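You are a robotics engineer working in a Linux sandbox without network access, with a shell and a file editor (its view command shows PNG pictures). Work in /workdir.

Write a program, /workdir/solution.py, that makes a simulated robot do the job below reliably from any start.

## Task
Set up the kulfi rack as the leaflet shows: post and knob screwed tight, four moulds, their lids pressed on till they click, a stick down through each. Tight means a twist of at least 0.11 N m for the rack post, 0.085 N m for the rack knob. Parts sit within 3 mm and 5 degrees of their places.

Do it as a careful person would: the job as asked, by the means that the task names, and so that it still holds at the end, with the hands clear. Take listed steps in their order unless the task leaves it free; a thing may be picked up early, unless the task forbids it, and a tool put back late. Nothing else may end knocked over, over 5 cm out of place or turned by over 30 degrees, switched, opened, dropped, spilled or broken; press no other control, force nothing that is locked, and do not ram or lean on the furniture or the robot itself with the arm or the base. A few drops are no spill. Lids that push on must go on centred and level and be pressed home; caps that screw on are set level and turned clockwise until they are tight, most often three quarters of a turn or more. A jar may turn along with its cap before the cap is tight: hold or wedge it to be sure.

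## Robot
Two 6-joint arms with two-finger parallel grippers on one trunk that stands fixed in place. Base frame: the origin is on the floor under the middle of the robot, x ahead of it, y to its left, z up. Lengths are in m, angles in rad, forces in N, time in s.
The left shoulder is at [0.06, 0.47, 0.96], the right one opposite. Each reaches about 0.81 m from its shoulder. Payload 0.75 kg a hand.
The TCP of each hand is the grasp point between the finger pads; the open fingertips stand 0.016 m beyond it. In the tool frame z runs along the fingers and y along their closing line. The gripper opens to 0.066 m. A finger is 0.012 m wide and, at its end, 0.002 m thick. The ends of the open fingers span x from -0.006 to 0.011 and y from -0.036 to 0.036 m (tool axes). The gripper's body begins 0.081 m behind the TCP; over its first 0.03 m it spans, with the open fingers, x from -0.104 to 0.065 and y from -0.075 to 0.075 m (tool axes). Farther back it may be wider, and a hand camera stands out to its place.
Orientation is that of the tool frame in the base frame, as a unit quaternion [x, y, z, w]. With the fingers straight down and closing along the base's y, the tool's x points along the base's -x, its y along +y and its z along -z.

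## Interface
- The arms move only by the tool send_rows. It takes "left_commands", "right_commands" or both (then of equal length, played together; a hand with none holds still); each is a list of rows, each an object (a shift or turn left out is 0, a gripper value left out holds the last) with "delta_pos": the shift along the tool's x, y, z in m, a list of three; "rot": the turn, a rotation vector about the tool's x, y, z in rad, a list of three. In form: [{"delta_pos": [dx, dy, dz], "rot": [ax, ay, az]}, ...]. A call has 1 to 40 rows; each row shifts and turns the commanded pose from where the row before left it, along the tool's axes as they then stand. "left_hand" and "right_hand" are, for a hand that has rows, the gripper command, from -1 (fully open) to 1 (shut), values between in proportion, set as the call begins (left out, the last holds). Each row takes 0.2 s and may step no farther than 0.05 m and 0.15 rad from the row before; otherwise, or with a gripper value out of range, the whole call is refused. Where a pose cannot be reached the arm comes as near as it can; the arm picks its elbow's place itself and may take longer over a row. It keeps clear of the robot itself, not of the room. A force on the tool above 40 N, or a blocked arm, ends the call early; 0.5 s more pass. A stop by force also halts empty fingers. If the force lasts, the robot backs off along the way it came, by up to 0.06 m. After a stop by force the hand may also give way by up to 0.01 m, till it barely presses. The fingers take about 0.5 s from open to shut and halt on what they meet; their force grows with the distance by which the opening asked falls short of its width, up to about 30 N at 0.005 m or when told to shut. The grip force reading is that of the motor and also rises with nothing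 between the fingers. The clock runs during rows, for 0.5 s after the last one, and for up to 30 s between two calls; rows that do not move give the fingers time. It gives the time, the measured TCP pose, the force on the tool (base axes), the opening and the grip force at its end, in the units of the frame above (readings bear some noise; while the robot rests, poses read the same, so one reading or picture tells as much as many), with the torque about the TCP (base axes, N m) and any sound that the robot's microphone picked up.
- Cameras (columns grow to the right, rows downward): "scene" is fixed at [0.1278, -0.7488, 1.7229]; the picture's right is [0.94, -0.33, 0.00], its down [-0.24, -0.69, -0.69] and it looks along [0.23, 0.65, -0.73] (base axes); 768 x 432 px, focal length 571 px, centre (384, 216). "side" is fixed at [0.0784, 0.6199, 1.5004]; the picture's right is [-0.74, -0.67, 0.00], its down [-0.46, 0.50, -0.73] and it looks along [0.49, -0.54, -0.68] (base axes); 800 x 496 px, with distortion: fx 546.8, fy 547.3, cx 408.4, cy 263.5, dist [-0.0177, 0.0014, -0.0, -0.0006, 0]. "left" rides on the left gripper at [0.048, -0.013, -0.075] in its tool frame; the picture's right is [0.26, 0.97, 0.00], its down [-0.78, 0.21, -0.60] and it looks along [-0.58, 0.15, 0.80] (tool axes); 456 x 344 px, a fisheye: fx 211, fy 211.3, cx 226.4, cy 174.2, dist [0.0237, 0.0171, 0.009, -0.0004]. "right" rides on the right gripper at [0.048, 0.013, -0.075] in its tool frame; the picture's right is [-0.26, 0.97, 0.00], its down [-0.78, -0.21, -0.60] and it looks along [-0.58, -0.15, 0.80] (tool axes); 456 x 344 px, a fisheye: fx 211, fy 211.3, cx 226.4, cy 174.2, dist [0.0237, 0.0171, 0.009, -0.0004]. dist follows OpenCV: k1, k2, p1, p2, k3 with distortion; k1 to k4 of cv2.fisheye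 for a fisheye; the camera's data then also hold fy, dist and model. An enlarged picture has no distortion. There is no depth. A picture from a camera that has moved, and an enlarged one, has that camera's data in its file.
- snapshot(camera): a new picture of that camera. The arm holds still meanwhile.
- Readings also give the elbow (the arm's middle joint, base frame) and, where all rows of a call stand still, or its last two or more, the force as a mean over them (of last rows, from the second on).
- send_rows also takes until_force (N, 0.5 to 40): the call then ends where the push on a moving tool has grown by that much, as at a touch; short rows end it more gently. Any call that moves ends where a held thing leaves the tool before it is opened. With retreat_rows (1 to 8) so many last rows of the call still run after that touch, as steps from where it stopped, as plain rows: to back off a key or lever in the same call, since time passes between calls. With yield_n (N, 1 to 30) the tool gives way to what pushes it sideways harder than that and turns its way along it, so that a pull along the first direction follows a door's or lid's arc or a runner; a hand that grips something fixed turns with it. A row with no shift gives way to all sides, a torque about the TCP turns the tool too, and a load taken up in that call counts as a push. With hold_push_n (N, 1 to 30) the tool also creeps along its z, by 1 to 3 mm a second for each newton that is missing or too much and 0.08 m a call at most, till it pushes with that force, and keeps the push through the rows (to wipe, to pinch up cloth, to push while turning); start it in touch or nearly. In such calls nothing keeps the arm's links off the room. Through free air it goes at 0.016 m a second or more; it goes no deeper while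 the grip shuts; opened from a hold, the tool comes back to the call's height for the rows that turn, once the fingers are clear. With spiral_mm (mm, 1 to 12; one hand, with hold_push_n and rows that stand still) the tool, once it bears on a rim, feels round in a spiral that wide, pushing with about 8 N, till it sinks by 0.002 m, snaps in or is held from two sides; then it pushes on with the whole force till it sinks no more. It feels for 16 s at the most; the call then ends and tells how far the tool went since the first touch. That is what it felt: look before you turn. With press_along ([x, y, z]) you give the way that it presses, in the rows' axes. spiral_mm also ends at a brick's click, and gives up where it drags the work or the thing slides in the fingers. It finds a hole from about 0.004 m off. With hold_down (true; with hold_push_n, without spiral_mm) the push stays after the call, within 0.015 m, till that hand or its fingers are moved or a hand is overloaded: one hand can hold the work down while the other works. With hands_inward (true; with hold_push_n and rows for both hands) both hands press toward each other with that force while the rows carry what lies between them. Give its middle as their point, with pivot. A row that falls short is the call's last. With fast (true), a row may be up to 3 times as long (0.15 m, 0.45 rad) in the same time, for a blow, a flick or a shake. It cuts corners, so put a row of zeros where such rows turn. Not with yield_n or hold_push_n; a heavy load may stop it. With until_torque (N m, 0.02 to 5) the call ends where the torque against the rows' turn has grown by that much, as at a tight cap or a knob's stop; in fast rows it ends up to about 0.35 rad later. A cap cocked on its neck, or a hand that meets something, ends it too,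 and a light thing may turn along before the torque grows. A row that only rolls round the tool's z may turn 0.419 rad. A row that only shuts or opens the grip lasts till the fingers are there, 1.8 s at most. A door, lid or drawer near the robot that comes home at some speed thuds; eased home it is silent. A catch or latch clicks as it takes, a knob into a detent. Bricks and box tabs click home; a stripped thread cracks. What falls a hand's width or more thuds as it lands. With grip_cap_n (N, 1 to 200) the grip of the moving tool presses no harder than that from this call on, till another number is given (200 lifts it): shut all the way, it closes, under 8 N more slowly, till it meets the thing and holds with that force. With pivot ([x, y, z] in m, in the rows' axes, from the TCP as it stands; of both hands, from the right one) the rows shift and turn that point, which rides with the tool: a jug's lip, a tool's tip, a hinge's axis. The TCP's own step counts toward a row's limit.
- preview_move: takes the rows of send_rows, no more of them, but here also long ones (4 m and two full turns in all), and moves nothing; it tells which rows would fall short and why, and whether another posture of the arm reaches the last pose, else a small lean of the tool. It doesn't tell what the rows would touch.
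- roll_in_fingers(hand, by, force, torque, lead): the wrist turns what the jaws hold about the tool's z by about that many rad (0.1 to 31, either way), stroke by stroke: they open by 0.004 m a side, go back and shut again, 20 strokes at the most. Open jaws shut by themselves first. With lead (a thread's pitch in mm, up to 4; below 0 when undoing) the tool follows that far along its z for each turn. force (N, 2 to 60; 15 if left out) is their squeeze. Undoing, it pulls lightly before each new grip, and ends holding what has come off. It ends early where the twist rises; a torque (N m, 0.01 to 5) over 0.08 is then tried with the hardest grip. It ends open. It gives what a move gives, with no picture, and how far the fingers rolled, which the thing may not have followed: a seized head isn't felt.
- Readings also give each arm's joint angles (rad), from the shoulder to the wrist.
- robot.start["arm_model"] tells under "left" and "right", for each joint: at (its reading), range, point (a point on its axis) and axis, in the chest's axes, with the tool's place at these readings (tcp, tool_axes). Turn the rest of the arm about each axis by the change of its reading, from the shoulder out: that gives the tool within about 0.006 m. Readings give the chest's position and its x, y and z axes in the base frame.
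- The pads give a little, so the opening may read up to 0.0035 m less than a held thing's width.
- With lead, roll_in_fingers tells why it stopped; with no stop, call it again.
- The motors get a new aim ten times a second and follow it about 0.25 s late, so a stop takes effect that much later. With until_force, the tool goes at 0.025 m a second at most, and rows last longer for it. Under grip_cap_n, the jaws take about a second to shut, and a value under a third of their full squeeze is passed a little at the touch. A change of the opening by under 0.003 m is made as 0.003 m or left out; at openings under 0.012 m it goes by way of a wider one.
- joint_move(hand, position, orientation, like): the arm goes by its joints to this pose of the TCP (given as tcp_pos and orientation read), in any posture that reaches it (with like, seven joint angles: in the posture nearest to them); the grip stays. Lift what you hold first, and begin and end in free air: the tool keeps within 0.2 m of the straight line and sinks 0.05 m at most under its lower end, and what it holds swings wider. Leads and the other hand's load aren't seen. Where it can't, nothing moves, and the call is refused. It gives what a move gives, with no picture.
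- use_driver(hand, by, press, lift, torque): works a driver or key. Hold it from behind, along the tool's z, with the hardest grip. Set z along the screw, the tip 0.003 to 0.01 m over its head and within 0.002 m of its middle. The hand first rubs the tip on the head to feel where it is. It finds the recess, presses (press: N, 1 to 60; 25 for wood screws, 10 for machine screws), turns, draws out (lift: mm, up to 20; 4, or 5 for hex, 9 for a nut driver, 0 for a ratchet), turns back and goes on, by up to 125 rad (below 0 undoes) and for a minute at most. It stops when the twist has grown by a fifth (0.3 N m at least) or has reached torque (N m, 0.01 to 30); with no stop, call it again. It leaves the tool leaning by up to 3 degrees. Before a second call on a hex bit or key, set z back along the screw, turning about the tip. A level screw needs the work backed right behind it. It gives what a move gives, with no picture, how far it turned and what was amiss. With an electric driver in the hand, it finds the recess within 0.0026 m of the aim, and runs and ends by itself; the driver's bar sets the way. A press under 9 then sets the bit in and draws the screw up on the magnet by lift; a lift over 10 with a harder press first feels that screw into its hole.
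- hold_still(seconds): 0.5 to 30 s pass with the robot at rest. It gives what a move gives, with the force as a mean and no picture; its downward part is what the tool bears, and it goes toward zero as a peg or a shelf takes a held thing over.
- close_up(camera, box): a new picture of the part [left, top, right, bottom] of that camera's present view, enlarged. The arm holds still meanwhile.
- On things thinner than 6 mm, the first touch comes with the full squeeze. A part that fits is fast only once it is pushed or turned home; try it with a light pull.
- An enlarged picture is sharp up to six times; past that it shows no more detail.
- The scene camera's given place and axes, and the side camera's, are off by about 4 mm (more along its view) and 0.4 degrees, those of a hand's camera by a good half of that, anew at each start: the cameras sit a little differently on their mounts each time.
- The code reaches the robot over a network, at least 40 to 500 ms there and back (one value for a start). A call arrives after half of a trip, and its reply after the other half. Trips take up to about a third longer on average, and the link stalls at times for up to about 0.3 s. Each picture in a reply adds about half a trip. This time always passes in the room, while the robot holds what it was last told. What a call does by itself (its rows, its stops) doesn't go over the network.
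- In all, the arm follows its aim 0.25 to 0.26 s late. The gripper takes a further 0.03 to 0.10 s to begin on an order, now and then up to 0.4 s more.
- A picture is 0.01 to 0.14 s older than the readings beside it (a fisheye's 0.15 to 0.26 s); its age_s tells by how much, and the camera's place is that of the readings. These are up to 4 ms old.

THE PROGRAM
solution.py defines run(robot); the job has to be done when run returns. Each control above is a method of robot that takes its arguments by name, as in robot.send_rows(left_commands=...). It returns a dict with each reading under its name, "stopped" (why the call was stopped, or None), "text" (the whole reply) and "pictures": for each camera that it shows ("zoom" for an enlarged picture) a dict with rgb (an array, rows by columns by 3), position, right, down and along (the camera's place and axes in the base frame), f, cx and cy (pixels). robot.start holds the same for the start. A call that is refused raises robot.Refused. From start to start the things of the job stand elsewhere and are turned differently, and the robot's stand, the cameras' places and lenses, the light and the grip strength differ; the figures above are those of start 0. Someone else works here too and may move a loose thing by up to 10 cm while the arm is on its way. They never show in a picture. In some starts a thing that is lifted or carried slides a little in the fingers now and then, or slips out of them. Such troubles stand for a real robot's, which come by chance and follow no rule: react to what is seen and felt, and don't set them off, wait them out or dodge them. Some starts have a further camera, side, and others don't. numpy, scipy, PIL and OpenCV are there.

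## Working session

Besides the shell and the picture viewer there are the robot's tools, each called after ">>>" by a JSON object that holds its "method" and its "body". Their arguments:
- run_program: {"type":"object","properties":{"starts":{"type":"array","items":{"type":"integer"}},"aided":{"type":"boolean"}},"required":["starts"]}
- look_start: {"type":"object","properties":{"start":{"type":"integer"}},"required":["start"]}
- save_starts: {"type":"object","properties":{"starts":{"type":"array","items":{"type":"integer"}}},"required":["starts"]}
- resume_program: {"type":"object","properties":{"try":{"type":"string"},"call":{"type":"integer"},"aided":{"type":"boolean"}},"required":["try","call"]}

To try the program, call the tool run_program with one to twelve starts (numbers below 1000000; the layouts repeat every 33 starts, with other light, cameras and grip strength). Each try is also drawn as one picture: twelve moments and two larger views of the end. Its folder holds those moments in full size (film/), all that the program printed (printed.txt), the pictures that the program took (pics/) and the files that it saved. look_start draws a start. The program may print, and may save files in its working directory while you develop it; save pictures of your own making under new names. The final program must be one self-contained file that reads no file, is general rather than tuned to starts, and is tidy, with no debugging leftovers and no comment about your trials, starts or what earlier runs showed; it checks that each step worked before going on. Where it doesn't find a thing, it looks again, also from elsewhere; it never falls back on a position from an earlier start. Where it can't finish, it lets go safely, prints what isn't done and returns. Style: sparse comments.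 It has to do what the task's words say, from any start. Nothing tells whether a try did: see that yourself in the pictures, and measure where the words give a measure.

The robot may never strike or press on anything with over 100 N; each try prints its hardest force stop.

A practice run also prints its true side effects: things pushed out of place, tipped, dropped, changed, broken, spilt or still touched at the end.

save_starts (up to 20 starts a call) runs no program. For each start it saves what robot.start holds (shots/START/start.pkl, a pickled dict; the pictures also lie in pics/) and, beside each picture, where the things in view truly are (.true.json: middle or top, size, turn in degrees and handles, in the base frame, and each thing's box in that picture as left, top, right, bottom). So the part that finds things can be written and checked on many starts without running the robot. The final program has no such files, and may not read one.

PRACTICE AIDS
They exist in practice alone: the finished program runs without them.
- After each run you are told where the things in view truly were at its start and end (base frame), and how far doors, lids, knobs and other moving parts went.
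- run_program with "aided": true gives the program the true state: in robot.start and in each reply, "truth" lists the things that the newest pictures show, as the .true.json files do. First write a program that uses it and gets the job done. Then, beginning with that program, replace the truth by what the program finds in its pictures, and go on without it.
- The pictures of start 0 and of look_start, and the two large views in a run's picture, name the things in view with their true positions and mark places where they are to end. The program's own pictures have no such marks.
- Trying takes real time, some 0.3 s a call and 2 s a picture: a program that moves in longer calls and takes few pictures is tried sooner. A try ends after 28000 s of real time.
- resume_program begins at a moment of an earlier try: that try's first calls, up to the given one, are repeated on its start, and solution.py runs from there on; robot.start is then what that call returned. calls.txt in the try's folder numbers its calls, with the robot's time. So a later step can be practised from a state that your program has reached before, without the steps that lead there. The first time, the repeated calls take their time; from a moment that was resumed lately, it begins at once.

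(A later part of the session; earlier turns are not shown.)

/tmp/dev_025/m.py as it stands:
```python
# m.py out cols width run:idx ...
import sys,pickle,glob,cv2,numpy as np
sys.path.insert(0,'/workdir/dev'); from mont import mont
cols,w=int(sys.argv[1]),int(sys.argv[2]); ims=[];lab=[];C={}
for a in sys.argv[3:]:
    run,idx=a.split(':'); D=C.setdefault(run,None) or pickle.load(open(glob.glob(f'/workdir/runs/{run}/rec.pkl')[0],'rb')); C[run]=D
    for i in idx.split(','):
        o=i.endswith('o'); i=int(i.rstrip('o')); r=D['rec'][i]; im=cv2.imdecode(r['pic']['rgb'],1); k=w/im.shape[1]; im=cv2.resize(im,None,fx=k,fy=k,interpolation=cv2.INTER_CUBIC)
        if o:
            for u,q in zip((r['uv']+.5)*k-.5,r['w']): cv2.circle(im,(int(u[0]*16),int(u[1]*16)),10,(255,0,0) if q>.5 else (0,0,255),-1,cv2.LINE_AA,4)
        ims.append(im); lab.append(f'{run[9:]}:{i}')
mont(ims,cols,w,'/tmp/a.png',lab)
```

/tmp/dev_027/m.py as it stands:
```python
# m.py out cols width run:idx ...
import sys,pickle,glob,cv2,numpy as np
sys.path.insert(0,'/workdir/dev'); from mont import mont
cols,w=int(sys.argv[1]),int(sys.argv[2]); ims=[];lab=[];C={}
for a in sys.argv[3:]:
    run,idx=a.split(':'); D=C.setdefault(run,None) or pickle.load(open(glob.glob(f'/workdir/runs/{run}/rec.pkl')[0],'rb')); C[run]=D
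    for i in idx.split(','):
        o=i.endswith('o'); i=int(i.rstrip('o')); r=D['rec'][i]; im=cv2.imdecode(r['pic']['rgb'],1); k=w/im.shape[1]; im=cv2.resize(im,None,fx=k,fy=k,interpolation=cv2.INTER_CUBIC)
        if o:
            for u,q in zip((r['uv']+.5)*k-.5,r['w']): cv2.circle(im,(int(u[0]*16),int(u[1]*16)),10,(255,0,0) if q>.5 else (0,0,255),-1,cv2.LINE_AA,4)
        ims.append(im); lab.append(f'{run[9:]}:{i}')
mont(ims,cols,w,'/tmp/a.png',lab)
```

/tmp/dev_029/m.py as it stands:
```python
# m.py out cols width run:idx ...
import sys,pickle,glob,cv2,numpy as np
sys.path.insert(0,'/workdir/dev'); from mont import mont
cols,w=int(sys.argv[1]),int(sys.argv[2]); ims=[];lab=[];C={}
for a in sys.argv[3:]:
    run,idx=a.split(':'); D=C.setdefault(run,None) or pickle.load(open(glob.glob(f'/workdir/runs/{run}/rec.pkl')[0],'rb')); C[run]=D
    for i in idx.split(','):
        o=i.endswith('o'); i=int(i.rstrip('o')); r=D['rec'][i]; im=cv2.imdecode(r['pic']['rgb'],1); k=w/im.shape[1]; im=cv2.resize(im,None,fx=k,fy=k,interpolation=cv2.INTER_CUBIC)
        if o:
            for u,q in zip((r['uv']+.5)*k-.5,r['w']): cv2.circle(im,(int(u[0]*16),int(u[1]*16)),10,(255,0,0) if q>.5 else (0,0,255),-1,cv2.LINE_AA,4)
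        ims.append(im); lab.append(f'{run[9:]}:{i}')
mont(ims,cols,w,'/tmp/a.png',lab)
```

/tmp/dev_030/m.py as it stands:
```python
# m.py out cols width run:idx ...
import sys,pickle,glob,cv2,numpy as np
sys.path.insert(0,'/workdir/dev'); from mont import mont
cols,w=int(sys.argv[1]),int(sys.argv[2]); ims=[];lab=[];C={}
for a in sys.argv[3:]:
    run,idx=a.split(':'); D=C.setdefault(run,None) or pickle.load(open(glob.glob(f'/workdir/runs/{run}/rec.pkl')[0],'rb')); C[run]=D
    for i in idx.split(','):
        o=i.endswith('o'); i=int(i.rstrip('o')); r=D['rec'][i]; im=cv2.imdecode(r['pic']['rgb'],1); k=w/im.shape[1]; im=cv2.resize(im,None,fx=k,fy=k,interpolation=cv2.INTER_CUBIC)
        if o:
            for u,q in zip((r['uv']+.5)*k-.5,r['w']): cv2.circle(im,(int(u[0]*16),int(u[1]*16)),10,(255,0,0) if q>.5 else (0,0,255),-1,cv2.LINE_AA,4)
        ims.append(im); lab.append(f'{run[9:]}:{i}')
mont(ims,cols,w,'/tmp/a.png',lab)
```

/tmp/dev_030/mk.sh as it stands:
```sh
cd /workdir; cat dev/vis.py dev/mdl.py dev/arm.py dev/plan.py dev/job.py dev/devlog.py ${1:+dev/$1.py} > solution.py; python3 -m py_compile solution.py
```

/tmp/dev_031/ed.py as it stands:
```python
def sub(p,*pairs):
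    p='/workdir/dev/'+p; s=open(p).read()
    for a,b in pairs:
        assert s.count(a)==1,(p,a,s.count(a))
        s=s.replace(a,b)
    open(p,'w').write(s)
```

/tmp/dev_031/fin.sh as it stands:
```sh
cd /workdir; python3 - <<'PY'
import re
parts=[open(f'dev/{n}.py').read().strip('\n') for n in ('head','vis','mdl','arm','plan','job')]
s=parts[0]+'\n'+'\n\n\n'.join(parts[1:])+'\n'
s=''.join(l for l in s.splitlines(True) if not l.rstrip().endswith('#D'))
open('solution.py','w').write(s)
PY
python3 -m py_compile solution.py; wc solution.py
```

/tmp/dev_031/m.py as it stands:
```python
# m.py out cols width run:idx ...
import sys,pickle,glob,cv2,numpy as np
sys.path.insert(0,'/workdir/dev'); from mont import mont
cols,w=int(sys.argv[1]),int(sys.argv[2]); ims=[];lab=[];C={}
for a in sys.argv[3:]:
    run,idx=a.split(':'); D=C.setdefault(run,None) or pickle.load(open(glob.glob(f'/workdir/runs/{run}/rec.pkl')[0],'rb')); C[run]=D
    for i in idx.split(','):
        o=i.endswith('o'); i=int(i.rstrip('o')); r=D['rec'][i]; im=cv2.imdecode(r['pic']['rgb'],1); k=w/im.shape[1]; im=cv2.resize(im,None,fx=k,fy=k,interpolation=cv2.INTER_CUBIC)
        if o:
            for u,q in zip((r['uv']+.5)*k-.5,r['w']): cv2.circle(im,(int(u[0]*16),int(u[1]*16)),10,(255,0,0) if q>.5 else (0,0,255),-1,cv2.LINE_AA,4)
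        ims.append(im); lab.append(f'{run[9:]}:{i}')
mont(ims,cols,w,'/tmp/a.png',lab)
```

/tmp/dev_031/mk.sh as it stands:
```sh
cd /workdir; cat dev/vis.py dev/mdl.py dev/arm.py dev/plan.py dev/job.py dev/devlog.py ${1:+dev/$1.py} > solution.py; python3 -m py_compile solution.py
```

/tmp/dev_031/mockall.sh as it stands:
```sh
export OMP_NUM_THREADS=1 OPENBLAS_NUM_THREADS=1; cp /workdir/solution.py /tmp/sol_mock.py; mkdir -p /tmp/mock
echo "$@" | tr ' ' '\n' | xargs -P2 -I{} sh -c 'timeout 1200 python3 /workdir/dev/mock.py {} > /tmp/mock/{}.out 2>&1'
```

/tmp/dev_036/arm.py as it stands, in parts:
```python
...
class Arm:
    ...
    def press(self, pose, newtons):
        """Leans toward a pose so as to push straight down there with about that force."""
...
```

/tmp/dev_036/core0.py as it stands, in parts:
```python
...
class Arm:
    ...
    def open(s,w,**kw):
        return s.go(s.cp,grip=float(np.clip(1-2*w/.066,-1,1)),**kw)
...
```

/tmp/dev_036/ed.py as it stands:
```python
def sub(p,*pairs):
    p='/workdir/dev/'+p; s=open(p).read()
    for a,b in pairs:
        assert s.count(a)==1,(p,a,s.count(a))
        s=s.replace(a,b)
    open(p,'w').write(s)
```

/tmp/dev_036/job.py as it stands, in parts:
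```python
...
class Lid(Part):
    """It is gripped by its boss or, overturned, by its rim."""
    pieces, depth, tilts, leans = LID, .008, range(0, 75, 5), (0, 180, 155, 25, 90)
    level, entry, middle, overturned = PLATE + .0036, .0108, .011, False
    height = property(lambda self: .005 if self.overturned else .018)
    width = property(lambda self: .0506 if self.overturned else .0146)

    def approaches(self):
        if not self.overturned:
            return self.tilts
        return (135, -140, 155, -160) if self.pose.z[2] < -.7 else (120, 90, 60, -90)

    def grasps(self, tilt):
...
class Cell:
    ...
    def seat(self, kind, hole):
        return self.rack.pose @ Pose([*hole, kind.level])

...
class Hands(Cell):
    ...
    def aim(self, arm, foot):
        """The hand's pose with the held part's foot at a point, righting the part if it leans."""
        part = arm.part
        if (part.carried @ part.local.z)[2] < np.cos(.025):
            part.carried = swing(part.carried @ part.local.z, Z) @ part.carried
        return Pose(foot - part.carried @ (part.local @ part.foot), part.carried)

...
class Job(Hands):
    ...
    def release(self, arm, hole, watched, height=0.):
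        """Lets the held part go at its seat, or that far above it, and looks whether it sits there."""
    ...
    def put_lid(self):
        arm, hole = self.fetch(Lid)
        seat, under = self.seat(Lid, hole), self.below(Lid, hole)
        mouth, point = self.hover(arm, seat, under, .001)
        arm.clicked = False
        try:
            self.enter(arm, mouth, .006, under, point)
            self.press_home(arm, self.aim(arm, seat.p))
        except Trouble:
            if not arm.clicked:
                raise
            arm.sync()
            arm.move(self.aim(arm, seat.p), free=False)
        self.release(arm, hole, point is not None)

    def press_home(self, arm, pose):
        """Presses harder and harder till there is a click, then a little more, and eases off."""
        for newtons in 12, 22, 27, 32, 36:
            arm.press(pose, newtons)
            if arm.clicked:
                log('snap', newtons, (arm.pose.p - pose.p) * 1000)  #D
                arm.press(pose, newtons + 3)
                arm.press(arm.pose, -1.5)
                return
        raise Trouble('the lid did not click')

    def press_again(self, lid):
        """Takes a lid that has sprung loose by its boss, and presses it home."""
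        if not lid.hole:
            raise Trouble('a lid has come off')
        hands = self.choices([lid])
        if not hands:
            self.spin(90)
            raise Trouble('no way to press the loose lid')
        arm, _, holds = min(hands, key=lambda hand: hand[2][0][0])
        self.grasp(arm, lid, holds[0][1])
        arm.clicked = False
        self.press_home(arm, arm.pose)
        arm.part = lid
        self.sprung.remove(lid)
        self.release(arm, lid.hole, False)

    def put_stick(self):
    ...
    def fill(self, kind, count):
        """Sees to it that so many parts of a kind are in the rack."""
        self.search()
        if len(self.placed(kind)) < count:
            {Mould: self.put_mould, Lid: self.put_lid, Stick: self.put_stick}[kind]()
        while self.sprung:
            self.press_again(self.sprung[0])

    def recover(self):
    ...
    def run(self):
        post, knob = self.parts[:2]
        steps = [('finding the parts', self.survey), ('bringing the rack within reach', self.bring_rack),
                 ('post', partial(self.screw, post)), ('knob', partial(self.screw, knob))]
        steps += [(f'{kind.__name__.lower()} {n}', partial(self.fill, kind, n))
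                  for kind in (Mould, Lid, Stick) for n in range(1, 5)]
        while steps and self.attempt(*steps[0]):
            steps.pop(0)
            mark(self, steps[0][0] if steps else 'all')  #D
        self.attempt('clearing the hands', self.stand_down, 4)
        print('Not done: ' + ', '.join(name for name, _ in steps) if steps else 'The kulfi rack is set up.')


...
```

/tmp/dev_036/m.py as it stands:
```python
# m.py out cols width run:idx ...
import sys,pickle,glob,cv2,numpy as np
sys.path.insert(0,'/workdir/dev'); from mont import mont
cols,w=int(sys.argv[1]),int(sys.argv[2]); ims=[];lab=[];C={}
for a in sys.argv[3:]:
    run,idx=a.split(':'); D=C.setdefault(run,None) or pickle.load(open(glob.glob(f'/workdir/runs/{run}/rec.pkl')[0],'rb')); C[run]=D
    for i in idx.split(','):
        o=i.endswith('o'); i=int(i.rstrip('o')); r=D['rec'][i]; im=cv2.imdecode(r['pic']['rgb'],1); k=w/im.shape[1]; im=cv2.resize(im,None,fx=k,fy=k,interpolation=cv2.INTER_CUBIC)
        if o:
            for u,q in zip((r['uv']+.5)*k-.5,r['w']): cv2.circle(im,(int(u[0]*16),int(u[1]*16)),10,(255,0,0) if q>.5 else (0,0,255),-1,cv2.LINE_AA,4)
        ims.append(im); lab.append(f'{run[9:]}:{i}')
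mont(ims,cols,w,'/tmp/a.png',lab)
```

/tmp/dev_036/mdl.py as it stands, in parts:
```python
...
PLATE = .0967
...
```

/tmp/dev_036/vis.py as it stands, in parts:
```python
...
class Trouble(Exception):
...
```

```bash
cd /workdir; python3 dev/m.py 3 456 036_start1174:198,199,201
```

```text
(no output)
```

View /tmp/a.png

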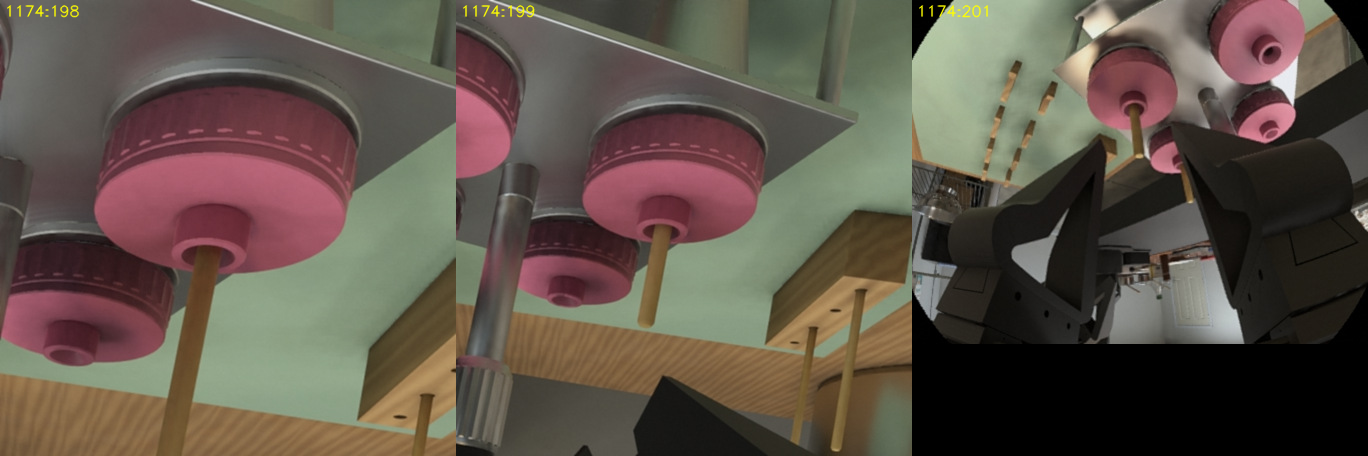

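```bash
cd /workdir; python3 - <<'E'
exec(open('dev/ed.py').read())
sub('job.py',
("""    level, entry, middle, overturned = PLATE + .0036, .0108, .011, False
""","""    level, entry, middle, overturned, presses = PLATE + .0036, .0108, .011, False, 0
"""),
("""            self.press_home(arm, self.aim(arm, seat.p))
        except Trouble:
""","""            if not self.press_home(arm, self.aim(arm, seat.p)):
                raise Trouble('the lid did not click')
        except Trouble:
"""),
("""then a little more, and eases off.\"\"\"""","""then a little more, and eases off; tells of the click.\"\"\""""),
("""                arm.press(pose, newtons + 3)
                arm.press(arm.pose, -1.5)
                return
        raise Trouble('the lid did not click')
""","""                arm.press(pose, newtons + 3)
                break
        arm.press(arm.pose, -1.5)
        return arm.clicked
"""),
("""        if not lid.hole:
            raise Trouble('a lid has come off')
""","""        print('a lid has sprung loose')
        lid.presses += 1
        if not lid.hole:
            raise Trouble('the lid has come off')
"""),
("""        self.press_home(arm, arm.pose)
        arm.part = lid
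        self.sprung.remove(lid)
        self.release(arm, lid.hole, False)
""","""        if self.press_home(arm, arm.pose):
            self.sprung.remove(lid)
        arm.part = lid
        self.release(arm, lid.hole, False)
"""),
("""        while self.sprung:
            self.press_again(self.sprung[0])
""","""        for lid in list(self.sprung):
            while lid in self.sprung and lid.presses < 3:
                self.press_again(lid)
"""),
("""        print('Not done: ' + ', '.join(name for name, _ in steps) if steps else 'The kulfi rack is set up.')
""","""        undone = [name for name, _ in steps] + ['pressing a loose lid home'] * len(self.sprung)
        print('Not done: ' + ', '.join(undone) if undone else 'The kulfi rack is set up.')
"""))
E
sed -n '/def put_lid/,/def recover/p' dev/job.py; python3 dev/ent.py 036; grep -h "^left at" runs/036_*/log.txt | wc -l; grep -h "refine 1 stick" runs/036_*/log.txt | grep -E "\([0-9.]+ [0-9.]+ [0-9.]+\)" | sed 's/.*(//' | tr -d ')' | awk '{printf "%.2f ", $1-$2}'
```

```text
    def put_lid(self):
        arm, hole = self.fetch(Lid)
        seat, under = self.seat(Lid, hole), self.below(Lid, hole)
        mouth, point = self.hover(arm, seat, under, .001)
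        arm.clicked = False
        try:
            self.enter(arm, mouth, .006, under, point)
            if not self.press_home(arm, self.aim(arm, seat.p)):
                raise Trouble('the lid did not click')
        except Trouble:
            if not arm.clicked:
                raise
            arm.sync()
            arm.move(self.aim(arm, seat.p), free=False)
        self.release(arm, hole, point is not None)

    def press_home(self, arm, pose):
        """Presses harder and harder till there is a click, then a little more, and eases off; tells of the click."""
        for newtons in 12, 22, 27, 32, 36:
            arm.press(pose, newtons)
            if arm.clicked:
                log('snap', newtons, (arm.pose.p - pose.p) * 1000)  #D
                arm.press(pose, newtons + 3)
                break
        arm.press(arm.pose, -1.5)
        return arm.clicked

    def press_again(self, lid):
        """Takes a lid that has sprung loose by its boss, and presses it home."""
        print('a lid has sprung loose')
        lid.presses += 1
        if not lid.hole:
            raise Trouble('the lid has come off')
        hands = self.choices([lid])
        if not hands:
            self.spin(90)
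            raise Trouble('no way to press the loose lid')
        arm, _, holds = min(hands, key=lambda hand: hand[2][0][0])
        self.grasp(arm, lid, holds[0][1])
        arm.clicked = False
        if self.press_home(arm, arm.pose):
            self.sprung.remove(lid)
        arm.part = lid
        self.release(arm, lid.hole, False)

    def put_stick(self):
        """Leads a stick most of the way and lets it slide home; let go under load, it may spring the lid."""
        arm, hole = self.fetch(Stick)
        part, seat, under = arm.part, self.seat(Stick, hole), self.below(Stick, hole)
        mouth, point = self.hover(arm, seat, under, .0012)
        self.enter(arm, mouth, .012, under, point)
        arm.move(self.aim(arm, seat.p + Z * part.drop), free=False)
        log('foot', (part.pose.p - seat.p) * 1000, part.pose.z)  #D
        if part.pose.p[2] > seat.p[2] + part.drop + .01:
            raise Trouble('the stick did not go down')
        self.release(arm, hole, point is not None)

    def fill(self, kind, count):
        """Sees to it that so many parts of a kind are in the rack."""
        self.search()
        if len(self.placed(kind)) < count:
            {Mould: self.put_mould, Lid: self.put_lid, Stick: self.put_stick}[kind]()
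        for lid in list(self.sprung):
            while lid in self.sprung and lid.presses < 3:
                self.press_again(lid)

    def recover(self):
Post 8 ok 8 over rad/tan mean [-0.29  0.42] sd [0.58 0.34] enter [ 0.11 -0.02] [0.15 0.19]
   rad -9 -1 0 2nd 0 fail 0
   rad -1 -0.3 4 2nd 0 fail 0
   rad -0.3 0.3 3 2nd 0 fail 0
   rad 0.3 1 1 2nd 0 fail 0
   rad 1 9 0 2nd 0 fail 0
Knob 8 ok 8 over rad/tan mean [-0.13 -0.02] sd [0.69 0.34] enter [-0.15 -0.15] [0.2  0.24]
   rad -9 -1 1 2nd 0 fail 0
   rad -1 -0.3 2 2nd 0 fail 0
   rad -0.3 0.3 2 2nd 0 fail 0
   rad 0.3 1 3 2nd 0 fail 0
   rad 1 9 0 2nd 0 fail 0
Lid 33 ok 31 over rad/tan mean [ 0.51 -0.26] sd [0.69 0.99] enter [-0.1  0. ] [0.84 0.88]
   rad -9 -1 1 2nd 0 fail 0
   rad -1 -0.3 3 2nd 0 fail 0
   rad -0.3 0.3 9 2nd 0 fail 1
   rad 0.3 1 12 2nd 0 fail 0
   rad 1 9 8 2nd 1 fail 0
      r [0.  0.3] [10.2  4.1] -> [ 4.1 -4.8] -0.2 FAIL
      r [ 1.3 -0. ] [8.1 4. ] -> [1.8 2.4] -1.92 2nd
Stick 31 ok 30 over rad/tan mean [0.57 0.04] sd [0.84 0.89] enter [ 0.02 -0.  ] [0.9  0.69]
   rad -9 -1 1 2nd 0 fail 0
   rad -1 -0.3 4 2nd 0 fail 0
   rad -0.3 0.3 7 2nd 0 fail 0
   rad 0.3 1 9 2nd 0 fail 1
   rad 1 9 10 2nd 0 fail 0
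      r [ 0.6 -2. ] [8.7 3.8] -> [2.7 2.1] -1.63 FAIL

l dz -99 -4 8 2nd 0 fail 0
l dz -4 -2.5 3 2nd 0 fail 0
l dz -2.5 -1.2 1 2nd 0 fail 0
l dz -1.2 0 1 2nd 0 fail 0
l dz 0 99 0 2nd 0 fail 0
r dz -99 -4 36 2nd 1 fail 2
r dz -4 -2.5 21 2nd 0 fail 0
r dz -2.5 -1.2 5 2nd 0 fail 0
r dz -1.2 0 4 2nd 0 fail 0
r dz 0 99 1 2nd 0 fail 0
124
0.19 0.13 0.16 0.16 0.22 0.14 0.13 0.11 0.18 0.17 0.14 0.15 0.19 0.17 0.16 0.21 0.17 0.21 0.14 0.17 0.11 0.17 0.15 0.22 0.13 0.06 0.22 0.17 0.10 0.16 
```

```bash
cd /workdir; sh dev/fin.sh; python3 dev/lint.py; awk 'length>120' solution.py; sh dev/mk.sh; timeout 500 sh dev/mockall.sh 3 5; tail -n 3 /tmp/mock/3.out /tmp/mock/5.out; rm -rf /tmp/dev_037; mkdir -p /tmp/dev_037; cp dev/*.py /tmp/dev_037/
```

```text
  2067  13008 104935 solution.py
unused ['Y', '_', '__matmul__']
undefined []
edges 156 {'eye'}
long []
n>120 0
==> /tmp/mock/3.out <==
stick 2: the stick does not sit right
The kulfi rack is set up.
MOCK 3 placed 14 t 1172 cpu 77 pics 207 hits 0

==> /tmp/mock/5.out <==
knob: tight at 0.25 N m
The kulfi rack is set up.
MOCK 5 placed 13 t 1076 cpu 74 pics 194 hits 0
```

```bash
cd /workdir; grep -n "RELEASE\|TROUBLE\|HIT" /tmp/mock/5/log.txt | cut -c1-100; grep -n -B6 -A3 "does not sit" /tmp/mock/3/log.txt | cut -c1-190; grep -n "\bY\b" solution.py | head -3
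```

```text
135:   RELEASE post True 0.00139
233:   RELEASE knob True -0.000752
331:   RELEASE mould True 4.73
367:   RELEASE mould True 29.6
427:   RELEASE mould True 4.75
463:   RELEASE mould True 4.79
512:   RELEASE lid True 5.33
566:   RELEASE lid False 3.66
615:   RELEASE lid True 2.9
666:   RELEASE lid True 2.18
712:   RELEASE stick True 20.4
763:   RELEASE stick True 18.9
810:   RELEASE stick True 20.3
859:   RELEASE stick True 20.6
758-   RELEASE stick True 20.6
759- . 983 r send 4 open 0.019 [357.2 -40.3 910.6] lag [0 -1 -5] F [0 0 0] Tz 0 op 19 0 
760- . 986 r send 8 [357.3 -39.8 950.6] lag [0 -1 -25] F [0 0 0] Tz 0 op 19 0 
761-pic 167 l zoom [0 0 0] [0 0 0] 1309 0.66 (rack <[361.1 -97.3 742.1] z[0.001 -0.001 1.0]> 272 0.62) (stick <[374.8 -44.9 764.8] z[0.026 0.055 0.998]> 74 0.74)
762-  refine 1 stick <[374.9 -44.8 765.6] z[0.03 0.065 0.997]> (0.6 0.48 0.43)
763-left at <[-0.2 -0.9 5.3] z[0.041 -0.059 0.997]> 0.601
764:TROUBLE the stick does not sit right
765-plan Stick left 0.114 ((1.7 l) (1.6 l) (1.6 r) (1.6 r) (2 r))
766- . 993 r send 22 [300 -420.1 1040] lag [1 0 -5] F [0 0 0] Tz 0 op 19 0 
767-  go miss [0 0 0 -1 0 0] q [0.21 -0.3 1.92 -0.01 1.34 0.04]
13:X, Y, Z = np.eye(3)
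```

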